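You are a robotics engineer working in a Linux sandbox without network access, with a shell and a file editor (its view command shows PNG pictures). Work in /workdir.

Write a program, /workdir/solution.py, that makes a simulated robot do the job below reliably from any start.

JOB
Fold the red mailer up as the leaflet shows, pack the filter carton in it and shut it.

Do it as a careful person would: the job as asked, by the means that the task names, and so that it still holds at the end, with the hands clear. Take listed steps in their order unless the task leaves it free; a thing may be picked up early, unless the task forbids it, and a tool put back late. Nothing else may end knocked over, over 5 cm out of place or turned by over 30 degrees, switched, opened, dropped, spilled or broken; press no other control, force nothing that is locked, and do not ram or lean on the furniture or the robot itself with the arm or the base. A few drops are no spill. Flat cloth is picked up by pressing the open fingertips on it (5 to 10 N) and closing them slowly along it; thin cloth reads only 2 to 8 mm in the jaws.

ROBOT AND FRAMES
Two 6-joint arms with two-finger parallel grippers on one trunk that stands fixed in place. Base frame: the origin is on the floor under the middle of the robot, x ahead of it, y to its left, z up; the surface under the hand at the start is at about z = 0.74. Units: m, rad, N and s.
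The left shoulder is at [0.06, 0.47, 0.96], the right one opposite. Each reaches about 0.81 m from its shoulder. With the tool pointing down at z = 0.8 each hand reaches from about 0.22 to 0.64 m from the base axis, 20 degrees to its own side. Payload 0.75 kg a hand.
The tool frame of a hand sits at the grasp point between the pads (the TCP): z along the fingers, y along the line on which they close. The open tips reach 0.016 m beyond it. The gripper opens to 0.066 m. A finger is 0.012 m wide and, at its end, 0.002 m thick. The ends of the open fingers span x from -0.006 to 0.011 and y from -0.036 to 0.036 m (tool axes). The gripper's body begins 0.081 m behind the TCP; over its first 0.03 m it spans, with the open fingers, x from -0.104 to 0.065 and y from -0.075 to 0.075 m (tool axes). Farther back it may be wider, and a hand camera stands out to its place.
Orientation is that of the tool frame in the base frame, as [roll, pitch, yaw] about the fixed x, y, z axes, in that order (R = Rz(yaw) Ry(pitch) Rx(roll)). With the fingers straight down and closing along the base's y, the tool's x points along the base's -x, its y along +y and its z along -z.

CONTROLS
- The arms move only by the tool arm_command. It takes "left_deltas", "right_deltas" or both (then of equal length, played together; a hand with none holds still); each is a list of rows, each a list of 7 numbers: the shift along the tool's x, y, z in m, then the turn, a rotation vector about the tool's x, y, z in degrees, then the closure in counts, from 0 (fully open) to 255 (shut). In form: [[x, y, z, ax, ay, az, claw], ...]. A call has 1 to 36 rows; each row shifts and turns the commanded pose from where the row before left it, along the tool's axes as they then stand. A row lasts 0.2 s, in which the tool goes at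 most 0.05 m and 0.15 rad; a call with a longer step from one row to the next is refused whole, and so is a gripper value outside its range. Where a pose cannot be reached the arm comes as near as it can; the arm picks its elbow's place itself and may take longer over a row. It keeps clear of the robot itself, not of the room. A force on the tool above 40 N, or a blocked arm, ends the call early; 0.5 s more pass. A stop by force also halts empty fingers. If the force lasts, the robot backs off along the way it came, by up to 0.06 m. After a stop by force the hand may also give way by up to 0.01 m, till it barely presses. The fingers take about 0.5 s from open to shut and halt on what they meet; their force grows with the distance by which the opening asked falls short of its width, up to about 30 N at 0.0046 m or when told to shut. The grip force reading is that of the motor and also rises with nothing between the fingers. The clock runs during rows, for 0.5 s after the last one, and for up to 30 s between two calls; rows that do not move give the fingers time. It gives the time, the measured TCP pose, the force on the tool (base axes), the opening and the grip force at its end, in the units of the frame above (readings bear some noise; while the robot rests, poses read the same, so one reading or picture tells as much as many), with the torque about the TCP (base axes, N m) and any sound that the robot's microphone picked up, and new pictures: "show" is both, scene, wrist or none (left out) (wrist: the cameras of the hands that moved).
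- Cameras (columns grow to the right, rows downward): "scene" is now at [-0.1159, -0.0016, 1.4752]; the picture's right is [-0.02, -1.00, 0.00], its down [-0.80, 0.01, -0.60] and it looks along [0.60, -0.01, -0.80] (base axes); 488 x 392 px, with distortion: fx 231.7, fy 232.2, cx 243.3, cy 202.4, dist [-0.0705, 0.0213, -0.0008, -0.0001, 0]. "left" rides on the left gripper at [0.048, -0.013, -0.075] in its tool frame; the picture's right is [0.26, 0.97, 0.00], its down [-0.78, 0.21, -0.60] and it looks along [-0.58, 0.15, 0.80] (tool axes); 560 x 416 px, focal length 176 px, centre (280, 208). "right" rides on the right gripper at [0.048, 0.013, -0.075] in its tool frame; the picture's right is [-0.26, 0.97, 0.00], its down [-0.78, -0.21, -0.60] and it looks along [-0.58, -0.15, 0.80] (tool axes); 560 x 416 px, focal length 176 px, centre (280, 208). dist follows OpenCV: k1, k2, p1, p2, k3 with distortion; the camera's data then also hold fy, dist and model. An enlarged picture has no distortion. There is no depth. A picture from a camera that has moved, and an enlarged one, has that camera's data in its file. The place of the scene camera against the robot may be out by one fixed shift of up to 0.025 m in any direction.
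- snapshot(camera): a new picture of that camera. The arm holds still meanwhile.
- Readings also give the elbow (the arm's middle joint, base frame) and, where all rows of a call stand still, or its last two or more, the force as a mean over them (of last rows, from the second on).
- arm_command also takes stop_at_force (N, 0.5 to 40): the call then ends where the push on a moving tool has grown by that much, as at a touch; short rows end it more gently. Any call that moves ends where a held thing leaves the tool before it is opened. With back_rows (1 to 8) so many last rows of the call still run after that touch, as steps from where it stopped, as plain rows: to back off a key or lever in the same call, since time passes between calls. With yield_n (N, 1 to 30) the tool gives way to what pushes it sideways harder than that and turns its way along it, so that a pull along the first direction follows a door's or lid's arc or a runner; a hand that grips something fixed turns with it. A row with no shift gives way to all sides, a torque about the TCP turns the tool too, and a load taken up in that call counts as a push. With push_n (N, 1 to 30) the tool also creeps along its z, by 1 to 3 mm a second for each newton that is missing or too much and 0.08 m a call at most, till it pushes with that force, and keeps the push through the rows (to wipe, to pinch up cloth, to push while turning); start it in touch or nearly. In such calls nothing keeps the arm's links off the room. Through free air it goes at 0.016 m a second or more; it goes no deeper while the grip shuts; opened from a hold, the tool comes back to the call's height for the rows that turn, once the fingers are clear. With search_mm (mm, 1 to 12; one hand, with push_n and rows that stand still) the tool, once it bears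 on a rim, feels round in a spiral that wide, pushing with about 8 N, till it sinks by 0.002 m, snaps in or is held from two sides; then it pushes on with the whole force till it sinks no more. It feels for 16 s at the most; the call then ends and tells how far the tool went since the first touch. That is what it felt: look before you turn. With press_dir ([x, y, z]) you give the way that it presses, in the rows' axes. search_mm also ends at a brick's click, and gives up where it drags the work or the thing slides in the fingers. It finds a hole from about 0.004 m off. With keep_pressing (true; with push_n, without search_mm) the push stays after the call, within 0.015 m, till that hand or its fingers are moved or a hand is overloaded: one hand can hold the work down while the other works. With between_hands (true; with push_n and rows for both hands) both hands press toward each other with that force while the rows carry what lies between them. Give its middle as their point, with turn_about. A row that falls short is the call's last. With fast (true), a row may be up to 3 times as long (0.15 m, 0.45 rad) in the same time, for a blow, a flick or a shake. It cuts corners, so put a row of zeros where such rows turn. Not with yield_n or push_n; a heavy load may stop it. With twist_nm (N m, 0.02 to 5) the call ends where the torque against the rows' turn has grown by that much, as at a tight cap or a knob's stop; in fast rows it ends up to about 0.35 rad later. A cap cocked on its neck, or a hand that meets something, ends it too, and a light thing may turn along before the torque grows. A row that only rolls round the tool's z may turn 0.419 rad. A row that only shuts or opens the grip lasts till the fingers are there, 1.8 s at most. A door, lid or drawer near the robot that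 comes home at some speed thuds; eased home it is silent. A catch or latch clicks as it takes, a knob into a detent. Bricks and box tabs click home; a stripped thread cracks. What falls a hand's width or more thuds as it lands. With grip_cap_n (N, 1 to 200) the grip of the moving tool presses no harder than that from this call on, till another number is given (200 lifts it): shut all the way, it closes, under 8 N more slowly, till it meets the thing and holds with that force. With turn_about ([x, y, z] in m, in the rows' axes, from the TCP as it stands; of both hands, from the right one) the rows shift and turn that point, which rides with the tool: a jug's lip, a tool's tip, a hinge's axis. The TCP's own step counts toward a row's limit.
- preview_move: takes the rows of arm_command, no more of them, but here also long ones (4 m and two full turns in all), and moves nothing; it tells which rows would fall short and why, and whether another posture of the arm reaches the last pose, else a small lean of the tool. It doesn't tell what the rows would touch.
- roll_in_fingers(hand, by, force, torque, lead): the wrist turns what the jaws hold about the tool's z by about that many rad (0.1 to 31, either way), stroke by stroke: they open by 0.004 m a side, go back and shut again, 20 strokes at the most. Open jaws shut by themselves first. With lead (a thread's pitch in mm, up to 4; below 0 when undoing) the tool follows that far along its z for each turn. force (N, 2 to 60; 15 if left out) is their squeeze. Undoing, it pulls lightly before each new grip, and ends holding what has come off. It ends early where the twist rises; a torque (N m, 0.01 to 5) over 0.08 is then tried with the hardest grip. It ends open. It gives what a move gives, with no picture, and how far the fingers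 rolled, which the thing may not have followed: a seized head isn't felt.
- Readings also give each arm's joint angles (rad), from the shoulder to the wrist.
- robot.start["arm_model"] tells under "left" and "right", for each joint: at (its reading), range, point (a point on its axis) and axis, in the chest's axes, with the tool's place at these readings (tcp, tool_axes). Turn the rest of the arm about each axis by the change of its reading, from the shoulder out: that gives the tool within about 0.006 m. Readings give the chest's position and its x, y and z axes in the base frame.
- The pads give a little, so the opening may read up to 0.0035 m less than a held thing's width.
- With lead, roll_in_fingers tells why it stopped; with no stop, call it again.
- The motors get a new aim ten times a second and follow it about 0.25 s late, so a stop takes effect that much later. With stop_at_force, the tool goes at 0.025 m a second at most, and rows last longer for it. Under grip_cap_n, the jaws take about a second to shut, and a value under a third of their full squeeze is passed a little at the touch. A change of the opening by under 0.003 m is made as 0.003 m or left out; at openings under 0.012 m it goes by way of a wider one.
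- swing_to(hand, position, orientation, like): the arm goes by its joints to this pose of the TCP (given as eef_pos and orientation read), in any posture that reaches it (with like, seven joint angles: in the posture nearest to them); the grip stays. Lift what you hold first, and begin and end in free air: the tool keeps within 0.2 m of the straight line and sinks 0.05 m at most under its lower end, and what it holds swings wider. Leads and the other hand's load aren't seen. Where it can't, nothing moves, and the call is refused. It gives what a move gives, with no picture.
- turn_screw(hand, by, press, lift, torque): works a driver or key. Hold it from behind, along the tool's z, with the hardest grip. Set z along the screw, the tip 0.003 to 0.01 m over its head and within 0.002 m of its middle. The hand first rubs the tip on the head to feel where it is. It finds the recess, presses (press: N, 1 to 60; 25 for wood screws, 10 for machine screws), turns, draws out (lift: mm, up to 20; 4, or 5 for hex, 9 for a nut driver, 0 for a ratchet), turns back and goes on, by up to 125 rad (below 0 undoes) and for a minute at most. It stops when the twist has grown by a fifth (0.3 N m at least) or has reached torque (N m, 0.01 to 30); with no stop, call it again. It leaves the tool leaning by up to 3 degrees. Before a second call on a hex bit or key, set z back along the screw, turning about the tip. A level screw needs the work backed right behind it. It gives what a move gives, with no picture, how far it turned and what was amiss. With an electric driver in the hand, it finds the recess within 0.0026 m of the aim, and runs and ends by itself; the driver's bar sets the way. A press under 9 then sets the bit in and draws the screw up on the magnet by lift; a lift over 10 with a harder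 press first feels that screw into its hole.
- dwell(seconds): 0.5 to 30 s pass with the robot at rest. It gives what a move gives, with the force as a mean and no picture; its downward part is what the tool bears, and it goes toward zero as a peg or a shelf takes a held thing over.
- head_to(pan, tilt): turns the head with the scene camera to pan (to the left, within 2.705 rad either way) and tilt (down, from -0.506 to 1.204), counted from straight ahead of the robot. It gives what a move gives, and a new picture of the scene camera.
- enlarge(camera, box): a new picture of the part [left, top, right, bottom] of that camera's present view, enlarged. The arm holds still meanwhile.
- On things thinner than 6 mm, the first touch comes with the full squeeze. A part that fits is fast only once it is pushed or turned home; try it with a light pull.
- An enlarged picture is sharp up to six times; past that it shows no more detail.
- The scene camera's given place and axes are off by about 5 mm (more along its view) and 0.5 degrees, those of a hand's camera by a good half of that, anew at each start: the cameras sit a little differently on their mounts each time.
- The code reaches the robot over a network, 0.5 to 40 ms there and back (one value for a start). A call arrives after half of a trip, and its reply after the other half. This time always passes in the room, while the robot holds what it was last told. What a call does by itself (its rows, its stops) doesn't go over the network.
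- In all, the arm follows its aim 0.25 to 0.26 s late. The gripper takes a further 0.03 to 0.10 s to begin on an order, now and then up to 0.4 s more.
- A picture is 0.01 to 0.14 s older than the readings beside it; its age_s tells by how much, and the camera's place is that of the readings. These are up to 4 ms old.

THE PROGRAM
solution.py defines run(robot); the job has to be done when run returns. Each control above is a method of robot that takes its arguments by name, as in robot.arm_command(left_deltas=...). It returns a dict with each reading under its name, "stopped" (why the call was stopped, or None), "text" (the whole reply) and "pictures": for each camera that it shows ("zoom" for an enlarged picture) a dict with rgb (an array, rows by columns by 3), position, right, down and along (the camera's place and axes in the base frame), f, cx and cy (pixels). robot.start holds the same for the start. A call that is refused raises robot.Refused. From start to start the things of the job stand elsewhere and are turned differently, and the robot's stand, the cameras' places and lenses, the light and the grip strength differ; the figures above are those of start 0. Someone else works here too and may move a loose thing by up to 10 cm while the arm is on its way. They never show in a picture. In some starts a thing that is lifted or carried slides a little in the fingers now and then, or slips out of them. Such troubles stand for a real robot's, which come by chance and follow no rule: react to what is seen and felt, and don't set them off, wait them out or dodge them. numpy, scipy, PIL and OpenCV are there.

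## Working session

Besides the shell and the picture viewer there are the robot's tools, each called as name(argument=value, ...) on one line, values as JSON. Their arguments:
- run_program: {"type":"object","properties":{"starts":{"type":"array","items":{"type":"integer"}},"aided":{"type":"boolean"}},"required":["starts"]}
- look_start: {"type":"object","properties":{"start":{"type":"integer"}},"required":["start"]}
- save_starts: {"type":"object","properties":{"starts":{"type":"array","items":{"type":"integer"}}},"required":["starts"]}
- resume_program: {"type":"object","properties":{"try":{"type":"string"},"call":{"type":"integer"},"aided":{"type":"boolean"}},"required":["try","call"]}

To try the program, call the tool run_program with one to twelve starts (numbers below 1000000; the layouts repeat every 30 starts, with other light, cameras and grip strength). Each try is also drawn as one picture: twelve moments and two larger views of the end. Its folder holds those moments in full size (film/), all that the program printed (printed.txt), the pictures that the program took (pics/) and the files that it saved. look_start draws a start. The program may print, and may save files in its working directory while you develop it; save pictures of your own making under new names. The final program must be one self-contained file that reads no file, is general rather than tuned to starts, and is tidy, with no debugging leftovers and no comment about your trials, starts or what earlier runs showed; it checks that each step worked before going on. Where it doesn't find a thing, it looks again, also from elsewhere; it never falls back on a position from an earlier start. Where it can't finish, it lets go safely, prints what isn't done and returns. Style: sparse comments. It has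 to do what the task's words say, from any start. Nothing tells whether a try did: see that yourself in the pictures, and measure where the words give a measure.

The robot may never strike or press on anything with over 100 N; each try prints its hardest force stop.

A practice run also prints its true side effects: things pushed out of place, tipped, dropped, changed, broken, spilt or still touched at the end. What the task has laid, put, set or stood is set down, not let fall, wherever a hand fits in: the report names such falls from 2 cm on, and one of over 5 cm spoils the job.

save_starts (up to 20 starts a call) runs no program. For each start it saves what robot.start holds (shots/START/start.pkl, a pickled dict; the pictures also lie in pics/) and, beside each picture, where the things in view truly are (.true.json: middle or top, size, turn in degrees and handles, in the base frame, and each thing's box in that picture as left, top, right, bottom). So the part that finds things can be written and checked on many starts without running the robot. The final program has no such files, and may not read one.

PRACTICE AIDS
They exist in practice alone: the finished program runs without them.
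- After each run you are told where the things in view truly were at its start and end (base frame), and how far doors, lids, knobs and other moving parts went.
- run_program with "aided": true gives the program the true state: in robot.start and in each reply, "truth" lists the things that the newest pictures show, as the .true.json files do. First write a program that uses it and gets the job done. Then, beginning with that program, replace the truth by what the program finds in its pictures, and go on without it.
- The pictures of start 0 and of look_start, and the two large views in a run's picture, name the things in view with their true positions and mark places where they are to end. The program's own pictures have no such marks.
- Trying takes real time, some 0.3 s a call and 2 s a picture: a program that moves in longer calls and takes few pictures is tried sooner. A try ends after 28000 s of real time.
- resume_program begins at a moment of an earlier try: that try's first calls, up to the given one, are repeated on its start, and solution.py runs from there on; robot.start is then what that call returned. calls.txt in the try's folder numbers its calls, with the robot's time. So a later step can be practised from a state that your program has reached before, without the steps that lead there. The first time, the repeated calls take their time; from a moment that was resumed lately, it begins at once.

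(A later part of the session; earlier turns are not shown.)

```bash
cd /workdir && cat $(ls -d runs/* | tail -1)/log.txt | grep -v 'at ear\|peak\|clamped'
```

```text
[81] stroke | box [370. -37. 742.] -4.0 0  
[88] pried r [-44.9 -71.7  18.7] err[ 0.1 -0.1 -1.7] F[ -2.7 -13.   21.4] w49.6 | d[-0.1  2. ] -0 z1 t0 front=37
True
[92] pried | box [370. -33. 742.] -4.0 0  front=13
[101] dwelt r [-33.8 -18.   29.5] err[ 1.3  0.9 -1.5] F[-2.1 -8.5  5.8] w0.0 | d[0.9 1.1] 1 z1 t0 front=142 Lfear=-17 Rfear=-17
[102] released r [-33.5 -70.   41.2] err[ 1.5  1.  -1.6] F[ 3.2  3.7 -2.8] w0.0 | d[0.9 1.1] 1 z1 t0 front=85 Lfear=-4 Rfear=-4
[105] front done | box [371. -32. 742.] -3.0 0  front=85 Lfear=-4 Rfear=-4
[110] pried l [-20.9 223.   16.9] err[-0.9  1.2 -1.6] F[-2.9  8.4 19.2] w44.0 | d[ 0.1 -1. ] -0 z2 t0 tuck=37
True
[114] pried | box [372. -37. 742.] -3.0 0  front=84 tuck=14 Lfear=-4 Rfear=-4
[117] gripped r [ 38.8 -53.3  32.4] err[-1.2  1.6 -2.8] F[-0.8 -0.3  5.3] w1.7 | d[-0.1  1. ] -0 z2 t0 front=86 tuck=14
[118] steered r [-22.9 -57.5  33.8] err[ 1.3  0.7 -1.4] F[ 3.9  5.2 -2.4] w2.2 | d[-32.5   8.3] -28 z2 t1 
[120] stroke | box [340. -27. 742.] -31.0 0  front=85 tuck=14? Lfear=-4 Rfear=-4
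== checkpoint front at call 122, t=231.7
[132] dwelt l [31.9 -2.  41.2] err[1.9 0.8 2.3] F[-3.6  3.8  6. ] w0.0 | d[-0.2 -3.6] 2 z2 t0 back=142 Lbear=-13 Rbear=-13
[133] released l [31.2 74.6 60.8] err[ 1.2 -0.8  1.6] F[-3.1 -0.9  2.5] w0.0 | d[-0.2 -3.6] 2 z2 t0 back=84 lid=2 Lbear=-1 Rbear=-1
[137] back done | box [339. -30. 742.] -29.0 0  front=84 back=84? lid=2 tuck=15 Lfear=-4 Rfear=-5 Rtop=1
== checkpoint back at call 137, t=285.3
[140] gripped r [ 38.2 -54.4  34. ] err[-1.8  0.6 -1.2] F[ 0.1 -0.6  3. ] w2.5 | d[0. 0.] -0 z1 t0 front=85
[141] steered r [ 3.7 11.4 35.5] err[ 0.6 -0.4  0.3] F[ 0.3 -7.5  0.9] w2.5 | d[31. 72.] -60 z2 t1 back=82
[143] stroke | box [401.  19. 741.] -89.0 0  front=85 back=82 lid=1 tuck=15 Lfear=-4 Rfear=-5 Rtop=1
== checkpoint C at call 145, t=300.6
[150] pried r [165.8 -18.   18.3] err[ 1.8 -1.  -2.7] F[ 9.  -3.1 15.1] w52.9 | d[-0.  0.] -0 z2 t0 Rtop=4 Rinner=35
True
[158] pried l [-163.3  -26.5    6.6] err[  0.8  -9.5 -14.4] F[-4.6 -3.7  1.2] w0.0 | d[26.   1.5] 2 z1 t0 
False
[162] pried | box [406. -19. 741.] -87.0 0  front=84? back=77? tuck=15? Lfear=-4 Rfear=-5 Rinner=13
== checkpoint pried at call 162, t=354.1
[170] dwelt r [ 64.5 -34.6  25.1] err[ 0.1 -4.2 -2.9] F[0.2 1.1 0.7] w0.0 | d[ 1.  -0.1] -0 z1 t0 Rfear=146
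[171] released r [100.7 -26.   27.4] err[ 1.2  0.6 -0.6] F[-1.5  4.1 -4.2] w0.0 | d[ 1.  -0.1] -0 z1 t0 Rfear=87
[177] dwelt r [61.6 37.5 27.5] err[-2.   2.8 -0.5] F[ 1.6 -1.7  1.2] w0.0 | d[ 1.  -0.1] -0 z1 t0 Rbear=146
[178] released r [100.3  30.5  27.5] err[ 0.3  0.4 -0.5] F[ 2.1 -3.7  2.5] w0.0 | d[ 1.  -0.1] -0 z1 t0 Rbear=87
[190] dwelt l [-60.1 -31.1  28.9] err[ 4.3 -0.7  0.9] F[-2.2 -0.   2.1] w0.0 | d[0.1 1. ] -0 z1 t0 Lfear=142
[191] released l [-99.4 -26.7  26.5] err[ 0.2 -0.2 -1.5] F[ 3.1  3.4 -2.9] w0.0 | d[0.1 1. ] -0 z1 t0 Lfear=84
[197] dwelt l [-62.1  35.6  29.1] err[1.5 0.9 1.1] F[-1.6 -0.8  2.1] w0.0 | d[0.1 1. ] -0 z1 t0 Lbear=140
[198] released l [-100.8   29.3   27.9] err[-0.8 -0.8 -0.1] F[-2.4 -3.   2.5] w0.0 | d[0.1 1. ] -0 z1 t0 Lbear=83
[202] upright l [-101.    48.6   97.1] err[-1.   0.6 -2.9] F[ 3.4  6.8 -1.8] w0.0 | d[0.1 1. ] -0 z1 t0 back=92 lid=4 Lwing=17
[207] upright l [-68.7 -59.8  38.9] err[ 1.3 -1.8  0.9] F[-3.8 -7.   4.9] w0.0 | d[0.1 1. ] -0 z1 t0 front=93 back=84 lid=2 Lwing=4
[213] ears | box [407. -19. 741.] -87.0 0  front=85? back=84? lid=2? tuck=15 Lfear=84 Lbear=83? Lwing=4 Rfear=87 Rbear=87 Rinner=12
== checkpoint ears at call 213, t=523.4
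[219] under r [202.4 -16.5   3.2] err[-0.6  0.5  0.2] F[ 7.3 -7.3  8. ] w0.0 | d[0. 0.] -0 z1 t0 front=85
[220] roll (24, 24, 9, 27, 0) r [173.9 -15.1  58.6] err[ 1.7  1.9 -1.2] F[ 0.6  0.5 -3.5] w0.0 | d[0. 0.] -0 z1 t0 Router=18 Rtop=12 Rinner=31
[221] roll (48, 28, 10, 24, 0) r [135.7 -16.1  86.7] err[ 3.6  0.9 -0.6] F[ 3.9 -2.1  0.2] w0.0 | d[0. 0.] -0 z1 t0 Router=39 Rtop=14 Rinner=38
[222] roll (72, 32, 12, 19, 35, 39) r [105.6 -15.9  90.3] err[0.9 1.1 1.5] F[ 4.7 -4.6  2.4] w34.7 | d[0. 0.] -0 z1 t0 Router=66 Rinner=44
[223] roll (90, 46, 15, 18, 58, 37, 1) r [ 78.2 -16.7  72.3] err[-1.7  0.3  2.2] F[ 2.6 -3.6  3.3] w58.0 | d[0. 0.] -0 z1 t0 Rfear=89 Rbear=89 Router=88 Rinner=53
[224] roll (90, 60, 17, 18, 60, 37, 2) r [ 74.2 -16.   60.3] err[-1.3  1.   1.2] F[ 2.8 -2.8  4.1] w61.0 | d[0. 0.] -0 z1 t0 Rinner=68
[225] roll (90, 75, 18, 18, 56, 37, 2) r [ 71.9 -15.8  48.2] err[0.5 1.2 0.3] F[ 4.3 -3.7  2.6] w56.0 | d[0. 0.] -0 z1 t0 Rinner=85
[226] roll (90, 90, 19, 18, 48, 37, 2) r [ 69.3 -16.3  37. ] err[ 0.6  0.7 -0.1] F[ 3.3 -3.8  2.8] w48.2 | d[0. 0.] -0 z1 t0 Router=90 Rinner=100
[229] roll (90, 90, 34, 14, 40, 37, 2) r [ 70.5 -15.7  30.9] err[1.5 1.3 0.2] F[ 4.7 -4.3  2.6] w40.3 | d[-4.9  1.3] -0 z1 t0 back=83 Router=86 Rtop=13 Rinner=119
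[230] roll (90, 90, 49, 9, 33, 37, 2) r [ 72.7 -15.3  25.2] err[ 0.8  1.7 -0.2] F[ 4.1 -4.   2.6] w31.9 | d[-4.   0.2] -0 z1 t0 Router=89 Rtop=11 Rinner=133
[231] roll (90, 90, 64, 4, 24, 37, 1) r [ 75.  -15.1  23.3] err[-0.3  1.9  2. ] F[ 5.  -5.6  4. ] w24.6 | d[-2.9  1.2] 1 z1 t0 Rfear=90 Router=90 Rtop=15 Rinner=137
[232] roll (90, 90, 77, 0, 16, 37) r [ 76.6 -14.7  22.4] err[-2.4  2.3  3.6] F[ 4.2 -4.   4.3] w18.2 | d[-5.   0.3] 1 z3 t1 Rtop=30 Rinner=132
[233] pressed r [ 83.4 -14.6  22.2] err[-1.6  2.4  4.2] F[-4.   3.5  0.1] w9.2 | d[-1.9  1.1] 1 z3 t1 Rbear=90 Rtop=52 Rinner=125
[234] eased r [ 83.9 -14.3  22.2] err[-1.1  2.7  4.2] F[-3.9  3.1 -0.3] w20.2 | d[3.  0.8] 1 z2 t0 Router=89 Rtop=42 Rinner=119
[235] free r [112.2 -14.7  70.8] err[ 0.4  2.3 -0.7] F[-4.1  5.1 -2.3] w65.8 | d[-5.9  2.3] -0 z1 t0 Rfear=87 Rbear=87 Router=48 Rtop=22 Rinner=72
[239] side | box [409. -13. 741.] -87.0 0  front=85? back=83? lid=1? tuck=15? Lfear=84 Lbear=83 Lwing=4 Rfear=87 Rbear=87 Router=48 Rtop=22 Rinner=72
== checkpoint side at call 239, t=574.1
done: calls 239 real 659
```

```bash
cd /workdir && wc -l src/*.py dev/*.py && cat x.sh && cat build.py
```

```text
  101 src/a_base.py
  265 src/b_arm.py
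   98 src/c_model.py
  173 src/d_vision.py
  119 src/e_bench.py
   95 src/g_hands.py
  154 src/h_walls.py
   47 dev/base0.py
   46 dev/cal.py
   72 dev/devlib.py
   38 dev/dry.py
   20 dev/exp_fr.py
   39 dev/fing.py
   25 dev/fr.py
   16 dev/fr2.py
   14 dev/fr3.py
   20 dev/fr4.py
   24 dev/fr5.py
   27 dev/fr6.py
   49 dev/kin0.py
   11 dev/mont.py
   10 dev/off.py
    8 dev/poly.py
   18 dev/rect.py
   23 dev/search.py
    3 dev/x1.py
   24 dev/x2.py
   13 dev/x3.py
   14 dev/x4.py
    8 dev/x5.py
   16 dev/x6.py
   25 dev/xlib.py
 1615 total
#!/bin/bash
# x.sh dev/xN.py [ck]
cd /workdir; cat dev/xlib.py $1 > /tmp/x.py; python3 build.py /tmp/x.py $2
import sys,glob,base64,zlib,pickle
src=''.join(open(f).read() for f in sorted(glob.glob('/workdir/src/*.py')))
if len(sys.argv)>1:
    src+=open('/workdir/dev/devlib.py').read()+open(sys.argv[1]).read()
    raw=open(sys.argv[2],'rb').read() if len(sys.argv)>2 else b''
    src+='\nSTATE=%r\n'%base64.b64encode(raw).decode()
    if raw: print('resume at call',pickle.loads(zlib.decompress(raw))[2])
compile(src,'solution.py','exec'); open('/workdir/solution.py','w').write(src)
```

```bash
cd /workdir && cat src/a_base.py src/b_arm.py src/c_model.py
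```

```text
"""Folds the red mailer, packs the filter carton in it and shuts it.

Lengths are in mm. Joint angles are in rad, all other angles in degrees.
The mailer's frame has its origin under the middle of the floor, x along the
long side and y toward the lid.
"""
from collections import namedtuple

import cv2
import numpy as np
from scipy import ndimage
from scipy.optimize import least_squares
from scipy.spatial import cKDTree
from scipy.spatial.transform import Rotation

TABLE = 740.0
EX, EY, EZ = np.eye(3)


class Failure(Exception):
    """A step could not be done."""


def vec(*values):
    return np.array(values, float)


def unit(v):
    return np.asarray(v, float) / np.linalg.norm(v)


def sin(deg):
    return np.sin(np.radians(deg))


def cos(deg):
    return np.cos(np.radians(deg))


def wrap(deg):
    return (deg + 180.0) % 360.0 - 180.0


def turn(rotvec):
    return cv2.Rodrigues(np.array(rotvec, float))[0]


def about(axis, deg):
    return turn(unit(axis) * np.radians(deg))


def rotvec_of(R):
    return Rotation.from_matrix(R).as_rotvec()


class Pose:
    """A rigid transform."""

    def __init__(self, p=(0, 0, 0), R=np.eye(3)):
        self.p, self.R = np.array(p, float), np.array(R, float)

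    def __matmul__(self, other):
        return Pose(self.p + self.R @ other.p, self.R @ other.R)

    def __call__(self, points):
        return np.asarray(points, float) @ self.R.T + self.p

    def inv(self):
        return Pose(-self.R.T @ self.p, self.R.T)

    def moved(self, shift):
        return Pose(self.p + shift, self.R)

    def toward(self, other, part):
        step = turn(part * rotvec_of(self.R.T @ other.R))
        return Pose(self.p + part * (other.p - self.p), self.R @ step)

    def twist(self):
        return np.r_[self.p, rotvec_of(self.R)]

    @property
    def yaw(self):
        return np.degrees(np.arctan2(self.R[1, 0], self.R[0, 0]))


def small_pose(twist):
    return Pose(twist[:3], turn(twist[3:]))


def on_table(x, y, yaw):
    return Pose((x, y, TABLE), about(EZ, yaw))


def axes(along, closing):
    """The hand's axes for fingers that point along one direction and close along another."""
    z = unit(along)
    y = unit(closing - z * np.dot(closing, z))
    return np.column_stack([np.cross(y, z), y, z])


DOWN = axes(-EZ, EY)


# ---------------------------------------------------------------- the arms

UPPER_ARM = vec(59.5, 0, 300)
FOREARM, WRIST_TO_TCP = 300.0, 199.7
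TIP = Pose((3.5, 0, 16))  # midway between the ends of the fingers
OPEN = 66.0
STIFFNESS = vec(150, 330, 280, 30, 90, 15)  # N m / rad
DROOP = np.radians([0, 0.2, 0.12, 0.6, 0.2, 1.4])  # per N m of gravity
PLAY = np.radians([0.19, 0.47, 0.43, 0.16, 0.24, 0.18])  # half the band in which friction holds a joint
PLAY_PER_LOAD = np.radians([0, 0.087, 0, 0, 0, 0])
ROW_TIME, MAX_ROWS = 0.2, 36
READY = vec(0, 0, 1.5, 0, 1.5, 0)


def block(*spans, step=12.0):
    """Points on the faces of a box."""
    ticks = [np.linspace(a, b, max(2, int((b - a) / step) + 2)) for a, b in spans]
    grid = np.stack(np.meshgrid(*ticks), -1).reshape(-1, 3)
    return grid[np.any((grid == grid.min(0)) | (grid == grid.max(0)), axis=1)]


# The hand's shape, counted from the fingertips.
PALM = np.concatenate([block((-29, 22), (-75, 75), (-127, -97)), block((-108, -29), (-21, 21), (-156, -97)),
                       block((27, 62), (-25, 25), (-116, -81)), block((-29, 22), (-30, 30), (-230, -127), step=20)])
FINGER = np.array([(x, y, -back) for back, e in ((b, min(b, 70)) for b in range(0, 98, 6))
                   for x in np.linspace(-4.8 - 0.31 * e, 4.9 + 0.2 * e, 3) for y in (0, 2 + 0.4 * e)])

# A point of a path: the pose of the fingertips, their opening and the force they exert.
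Way = namedtuple("Way", "pose gap push", defaults=(None, (0, 0, 0)))


class Arm:
    """One arm: its kinematics, its calibration and what its motors were last told."""

    def __init__(self, name, start):
        self.name = name
        self.sign = 1 if name == "right" else -1
        model = start["arm_model"][name]
        self.shoulder = 1000 * (vec(*model["point"][1]) + start["chest position"])
        self.limits = np.delete(model["range"], 2, axis=0)
        self.stand, self.offsets, self.hand = Pose(), np.zeros(6), TIP
        self.gap, self.push = OPEN, np.zeros(3)
        self.read(start)
        self.lose_aim()

    def chain(self, q):
        """The joints' axes, a point on each, and the TCP, as the motors count them."""
        spin = EZ * self.sign
        R, joint_axes, frames = np.eye(3), [], []
        for axis, angle in zip((spin, EY, EY, spin, EY, spin), q):
            joint_axes.append(R @ axis)
            R = R @ turn(axis * angle)
            frames.append(R)
        elbow = self.shoulder + frames[1] @ UPPER_ARM
        wrist = elbow + frames[2][:, 2] * FOREARM
        points = [self.shoulder, self.shoulder, elbow, wrist, wrist, wrist]
        return np.array(joint_axes), np.array(points), Pose(wrist + R[:, 2] * WRIST_TO_TCP, R)

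    def forward(self, q):
        return self.chain(q)[2]

    def inverse(self, tcp, near, flips=(1, -1)):
        w = tcp.p - tcp.R[:, 2] * WRIST_TO_TCP - self.shoulder
        upper, bend = np.linalg.norm(UPPER_ARM), np.arctan2(UPPER_ARM[0], UPPER_ARM[2])
        elbow = np.arccos(np.clip((w @ w - upper**2 - FOREARM**2) / (2 * upper * FOREARM), -1, 1))
        heading = np.arctan2(w[1], w[0])
        lean = np.arctan2(np.hypot(w[0], w[1]), w[2])
        lean -= np.arctan2(FOREARM * np.sin(elbow), upper + FOREARM * np.cos(elbow))
        M = (turn(EZ * heading) @ turn(EY * (lean + elbow))).T @ tcp.R
        options = []
        for flip in flips:
            q = vec(self.sign * heading, lean - bend, elbow + bend,
                    self.sign * np.arctan2(flip * M[1, 2], flip * M[0, 2]),
                    flip * np.arccos(np.clip(M[2, 2], -1, 1)),
                    self.sign * np.arctan2(flip * M[2, 1], -flip * M[2, 0]))
            options.append(near + (q - near + np.pi) % (2 * np.pi) - np.pi)
        return min(options, key=lambda q: np.abs(q - near).sum())

    def flange(self, q):
        return self.stand @ self.forward(q + self.offsets)

    def joints_for(self, pose, near=READY):
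        tcp = self.stand.inv() @ pose @ self.hand.inv()
        return self.inverse(tcp, near + self.offsets, (1,)) - self.offsets

    def hull(self, q, gap):
        """Points on the fingers, and points on the rest of the hand and on the forearm."""
        _, points, tcp = self.chain(q + self.offsets)
        hand = self.stand @ tcp @ self.hand
        forearm = np.linspace(points[3], points[2], 12)[:, None] + 25 * np.r_[np.eye(3), -np.eye(3)]
        fingers = np.concatenate([(FINGER + EY * gap / 2) * (1, s, 1) for s in (-1, 1)])
        return hand(fingers), np.concatenate([hand(PALM), self.stand(forearm.reshape(-1, 3))])

    def margin(self, q):
        """How far the joints are from their ends and from a straight elbow."""
        return min((q - self.limits[:, 0]).min(), (self.limits[:, 1] - q).min(), q[2] - 0.22)

    @property
    def pose(self):
        return self.flange(self.q) @ self.hand

    def sag(self, q):
        """How far gravity draws each joint from its aim, and the joint's play."""
        joint_axes, points, tcp = self.chain(q)
        shoulder, elbow, wrist = points[1:4]
        masses = ((1, 0.80, shoulder + 0.68 * (elbow - shoulder)),
                  (2, 0.73, elbow + 0.62 * (wrist - elbow)),
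                  (5, 0.76, tcp((-12, 0, -110))))
        torque = np.zeros(6)
        for last, mass, centre in masses:
            lever = np.cross(joint_axes, centre - points)[:last + 1, 2]
            torque[:last + 1] -= 9.8e-3 * mass * lever
        return DROOP * torque, PLAY + PLAY_PER_LOAD * np.abs(torque)

    def aim_for(self, q, direction, push):
        """The aim that takes the joints to q, moving in the given directions and exerting a force."""
        droop, play = self.sag(q)
        joint_axes, points, tcp = self.chain(q)
        torque = 1e-3 * np.cross(joint_axes, tcp(TIP.p) - points) @ push
        return q - droop + direction * play + torque / STIFFNESS

    def read(self, reply):
        rough = np.delete(reply[self.name + "_joint angles"], 2)
        R = Rotation.from_euler("xyz", reply[self.name + "_orientation"]).as_matrix()
        self.tcp = Pose(1000 * vec(*reply[self.name + "_eef_pos"]), R)
        self.q = self.inverse(self.tcp, rough)
        self.width = 1000 * reply[self.name + "_width"]

    def lose_aim(self):
        """Start afresh from the measured pose where the commanded one isn't known."""
        self.aim = self.q - self.sag(self.q)[0]
        self.direction, self.push, self.doubt = np.zeros(6), np.zeros(3), 1.0
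        self.goal = self.q.copy()

    def expected(self, q, aims):
        """Where the joints come to rest in free air after these aims."""
        for aim in aims:
            droop, play = self.sag(q)
            q = np.clip(q, aim + droop - play, aim + droop + play)
        return q


def between(route, step):
    return [a + (b - a) * k / count for a, b in zip(route, route[1:])
            for count in [int(np.abs(b - a).max() / step) + 1] for k in range(1, count + 1)]


class Rig:
    """Moves the arms along paths, making up for their sag and friction."""

    def __init__(self, robot):
        self.robot = robot
        self.left, self.right = Arm("left", robot.start), Arm("right", robot.start)
        self.arms = (self.left, self.right)
        self.reply = robot.start

    def other(self, arm):
        return self.left if arm is self.right else self.right

    def take(self, reply):
        self.reply = reply
        for arm in self.arms:
            arm.read(reply)
        return reply

    def move(self, paths, speed=120.0, free=False, **options):
        """Plays one path for each given arm, point by point in step with each other.

        With free, the hands touch nothing heavy, so the miss at the end tells about the aim.
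        """
        steps = {arm: [] for arm in paths}
        last = {arm: Way(arm.flange(arm.goal) @ arm.hand, arm.gap, arm.push) for arm in paths}
        for k in range(max(map(len, paths.values()))):
            ways = {arm: path[min(k, len(path) - 1)] for arm, path in paths.items()}
            count = max(self.rows_between(last[arm].pose, ways[arm].pose, speed) for arm in paths)
            for arm, way in ways.items():
                way = Way(way.pose, last[arm].gap if way.gap is None else way.gap, vec(*way.push))
                for part in np.arange(1, count + 1) / count:
                    near = steps[arm][-1][0] if steps[arm] else arm.goal
                    q = arm.joints_for(last[arm].pose.toward(way.pose, part), near)
                    steps[arm].append((q, way.gap, last[arm].push + part * (way.push - last[arm].push)))
                last[arm] = way
        return self.play(steps, free, lead=speed < 100, **options)

    def swing(self, arm, route, speed=0.7, **options):
        """Takes an arm through free air from one set of joints to the next."""
        joints = between([arm.goal, *route], speed * ROW_TIME)
        return self.play({arm: [(q, arm.gap, np.zeros(3)) for q in joints]}, True, **options)

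    @staticmethod
    def rows_between(a, b, speed):
        angle = np.linalg.norm(rotvec_of(a.R.T @ b.R))
        by_turn = angle / min(0.12, speed * ROW_TIME / 110)
        return int(max(np.linalg.norm(b.p - a.p) / (speed * ROW_TIME), by_turn) - 1e-6) + 1

    def play(self, steps, free, lead=False, **options):
        for arm, path in steps.items():
            if min(arm.margin(q) for q, _, _ in path) < 0.03:
                raise Failure(f"the {arm.name} arm cannot reach where it has to go")
        rows = {arm: [] for arm in steps}
        now = {arm: (arm.goal, arm.direction, arm.gap, arm.push) for arm in steps}
        for k in range(len(next(iter(steps.values())))):
            turned = {arm: np.where(np.abs(path[k][0] - now[arm][0]) > 4e-4,
                                    np.sign(path[k][0] - now[arm][0]), now[arm][1]) for arm, path in steps.items()}
            # Joints that reverse first take up their play, while the hand stands still.
            if lead and any(np.any((turned[a] != now[a][1])[1:3] & (np.abs(steps[a][k][0] - now[a][0])[1:3] > 3e-3))
                            for a in steps):
                for arm, (q, _, gap, push) in now.items():
                    rows[arm].append((arm.aim_for(q, turned[arm], push), gap))
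            for arm, path in steps.items():
                q, gap, push = path[k]
                rows[arm].append((arm.aim_for(q, turned[arm], push), gap))
                now[arm] = (q, turned[arm], gap, push)
        expected = {arm: arm.expected(arm.q, [aim for aim, _ in rows[arm]]) for arm in steps}
        for arm, state in now.items():
            arm.goal, arm.direction, arm.gap, arm.push = state
        self.send(rows, options)
        for arm in steps:
            if free and not arm.push.any():
                miss = arm.q - expected[arm]
                arm.aim = arm.aim + arm.doubt * miss
                arm.doubt = max(0.35, 0.7 * arm.doubt)
        return self.reply

    def send(self, rows, options):
        deltas = {arm: [] for arm in rows}
        for k in range(len(next(iter(rows.values())))):
            spans = {arm: (arm.forward(arm.aim), arm.forward(path[k][0])) for arm, path in rows.items()}
            twists = [(a.inv() @ b).twist() for a, b in spans.values()]
            parts = int(max(max(np.linalg.norm(t[:3]) / 48, np.linalg.norm(t[3:]) / 0.145) for t in twists)) + 1
            for arm, (a, b) in spans.items():
                arm.aim, gap = rows[arm][k]
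                claw = float(np.clip(255 * (1 - gap / OPEN), 0, 255))
                for i in range(parts):
                    t = (a.toward(b, i / parts).inv() @ a.toward(b, (i + 1) / parts)).twist()
                    deltas[arm].append([*map(float, t[:3] / 1000), *map(float, np.degrees(t[3:])), claw])
        total = len(next(iter(deltas.values())))
        for first in range(0, total, MAX_ROWS):
            call = {arm.name + "_deltas": d[first:first + MAX_ROWS] for arm, d in deltas.items()}
            extra = {k: v for k, v in options.items() if k != "show" or first + MAX_ROWS >= total}
            reply = self.take(self.robot.arm_command(**call, **extra))
            short = [f"{key}: {reply[key]}" for key in reply if " hand " in key and "row" in str(reply[key])]
            if reply["stopped"] or short:
                for arm in self.arms:
                    if reply["stopped"] or any(text.startswith(arm.name) for text in short):
                        arm.lose_aim()
                raise Stopped(reply["stopped"] or short[0])

    def settle(self, arms, within=1.2, tries=3):
        """Corrects the hands in free air till they are where their paths ended."""
        for _ in range(tries):
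            off = [arm for arm in arms
                   if np.linalg.norm(arm.pose.p - (arm.flange(arm.goal) @ arm.hand).p) > within]
            if not off:
                return
            steps = {arm: [(arm.goal, arm.gap, np.zeros(3))] for arm in off}
            for arm in off:
                arm.goal = np.where(np.abs(arm.q - arm.goal) > 1.2e-3, arm.q, arm.goal)
            self.play(steps, True)


class Stopped(Failure):
    """The robot ended a move early."""


# ---------------------------------------------------------------- the mailer

CARD = 2.7  # thickness
HALF_X, HALF_Y, WALL = 88.4, 51.5, 53.0
CARTON = vec(50, 100, 28)

# A panel as it lies in the flat blank: the point and the axis of its crease, and its corners.
# cuts lists the sides, by their first corner, that are cut edges and not creases.
Panel = namedtuple("Panel", "parent pivot axis corners cuts")


def symmetric(half):
    return half + [(-x, y) for x, y in reversed(half)]


def blank():
    panels = {
        "floor": Panel(None, None, None, symmetric([(88.4, -51.5), (88.4, 51.5)]), ()),
        "front": Panel("floor", (0, -51.5), -EX, symmetric([(8, -96), (11, -104.5), (85.6, -104.5), (85.6, -51.5)]),
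                       (1, 5)),
        "back": Panel("floor", (0, 51.5), EX, symmetric([(85.6, 51.5), (85.6, 104.6)]), ()),
        "lid": Panel("back", (0, 104.6), EX, symmetric([(77.7, 104.6), (77.7, 204.3)]), ()),
        "tuck": Panel("lid", (0, 204.3), EX,
                      symmetric([(72.4, 204.3), (72.4, 227.3), (71, 236.3), (66.5, 244), (59, 249.4), (50, 250.8)]),
                      tuple(range(11))),
    }
    ear = [(85, 54.7), (128.8, 54.8), (132.4, 58.4), (132.4, 86.7), (107.4, 101), (85, 102.3)]
    wing = [(77, 107.3), (88.2, 110.1), (99.7, 117.9), (110.8, 131.7), (120.9, 148.6), (120.9, 182), (77, 197.6)]
    for s in (-1, 1):
        sided = {
            "front ear": ("front", 85, [(x, -y) for x, y in ear], (1, 2, 3, 4)),
            "back ear": ("back", 85, ear, (1, 2, 3, 4)),
            "outer": ("floor", 88.4, [(88.4, -52.7), (141.4, -52.7), (141.4, 52.7), (88.4, 52.7)], ()),
            "top": (("outer", s), 141.4, [(141.4, -48.7), (148.2, -48.4), (148.2, 48.4), (141.4, 48.7)], (0, 2)),
            "inner": (("top", s), 148.2,
                      [(148.2, -48.4), (199.3, -45.7), (199.3, -12), (199.3, 12), (199.3, 45.7), (148.2, 48.4)],
                      (0, 1, 3, 4)),
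            "wing": ("lid", 77, wing, tuple(range(6))),
        }
        for name, (parent, x, corners, cuts) in sided.items():
            panels[name, s] = Panel(parent, (s * x, 0), -s * EY, [(s * a, b) for a, b in corners], cuts)
    return panels


PANELS = blank()


def placed(angles):
    """Where each panel's flat coordinates lie in the mailer's frame, z = 0 in the middle of the card."""
    frames = {}
    for name, panel in PANELS.items():
        if panel.parent is None:
            frames[name] = Pose((0, 0, CARD / 2))
        else:
            R, pivot = turn(panel.axis * np.radians(angles.get(name, 0.0))), vec(*panel.pivot, 0)
            frames[name] = frames[panel.parent] @ Pose(pivot - R @ pivot, R)
    return frames


def rim(name, sides, spacing=3.0):
    """Points along sides of a panel, each with a point further along and one further out."""
    corners = np.c_[PANELS[name].corners, np.zeros(len(PANELS[name].corners))]
    out = []
    for i in sides:
        a, b = corners[i], corners[(i + 1) % len(corners)]
        along = unit(b - a)
        outward = np.cross(along, EZ)
        outward *= np.sign(outward @ ((a + b) / 2 - corners.mean(0)))
        count = max(1, int(np.linalg.norm(b - a) / spacing))
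        for part in (np.arange(count) + 0.5) / count:
            p = a + part * (b - a)
            out.append([p, p + along, p + outward])
    return np.array(out).reshape(-1, 3, 3)


def face(name, spacing):
    """Points all over a panel."""
    corners = np.float32(PANELS[name].corners)
    grid = block(*zip(corners.min(0), corners.max(0)), (0, 0), step=spacing)
    inside = [cv2.pointPolygonTest(corners, (x, y), True) > -0.1 for x, y, _ in grid]
    return np.concatenate([np.unique(grid[inside], axis=0), np.c_[corners, np.zeros(len(corners))]])


FACES = {name: face(name, 6.0) for name in PANELS}
FLAT_RIM = np.concatenate([rim(name, panel.cuts) for name, panel in PANELS.items()]) + EZ * CARD


def finger_rim():
    """The outlines of the open fingers' ends as a hand's camera sees them, in the tool's frame."""
    out = []
    for s in (-1, 1):
        for a, b, outward in (((-1.3, 33, 16), (8.4, 33, 16), EZ), ((-1.3, 33, 16), (-8, 34.7, -4), -EX),
                              ((8.4, 35.3, 16), (12.6, 43.5, -4), EX + s * EY)):
            a, b = vec(*a) * (1, s, 1), vec(*b) * (1, s, 1)
            out += [[p, p + unit(b - a), p + outward] for p in np.linspace(a, b, 12)[2:-2]]
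    return np.array(out)
```

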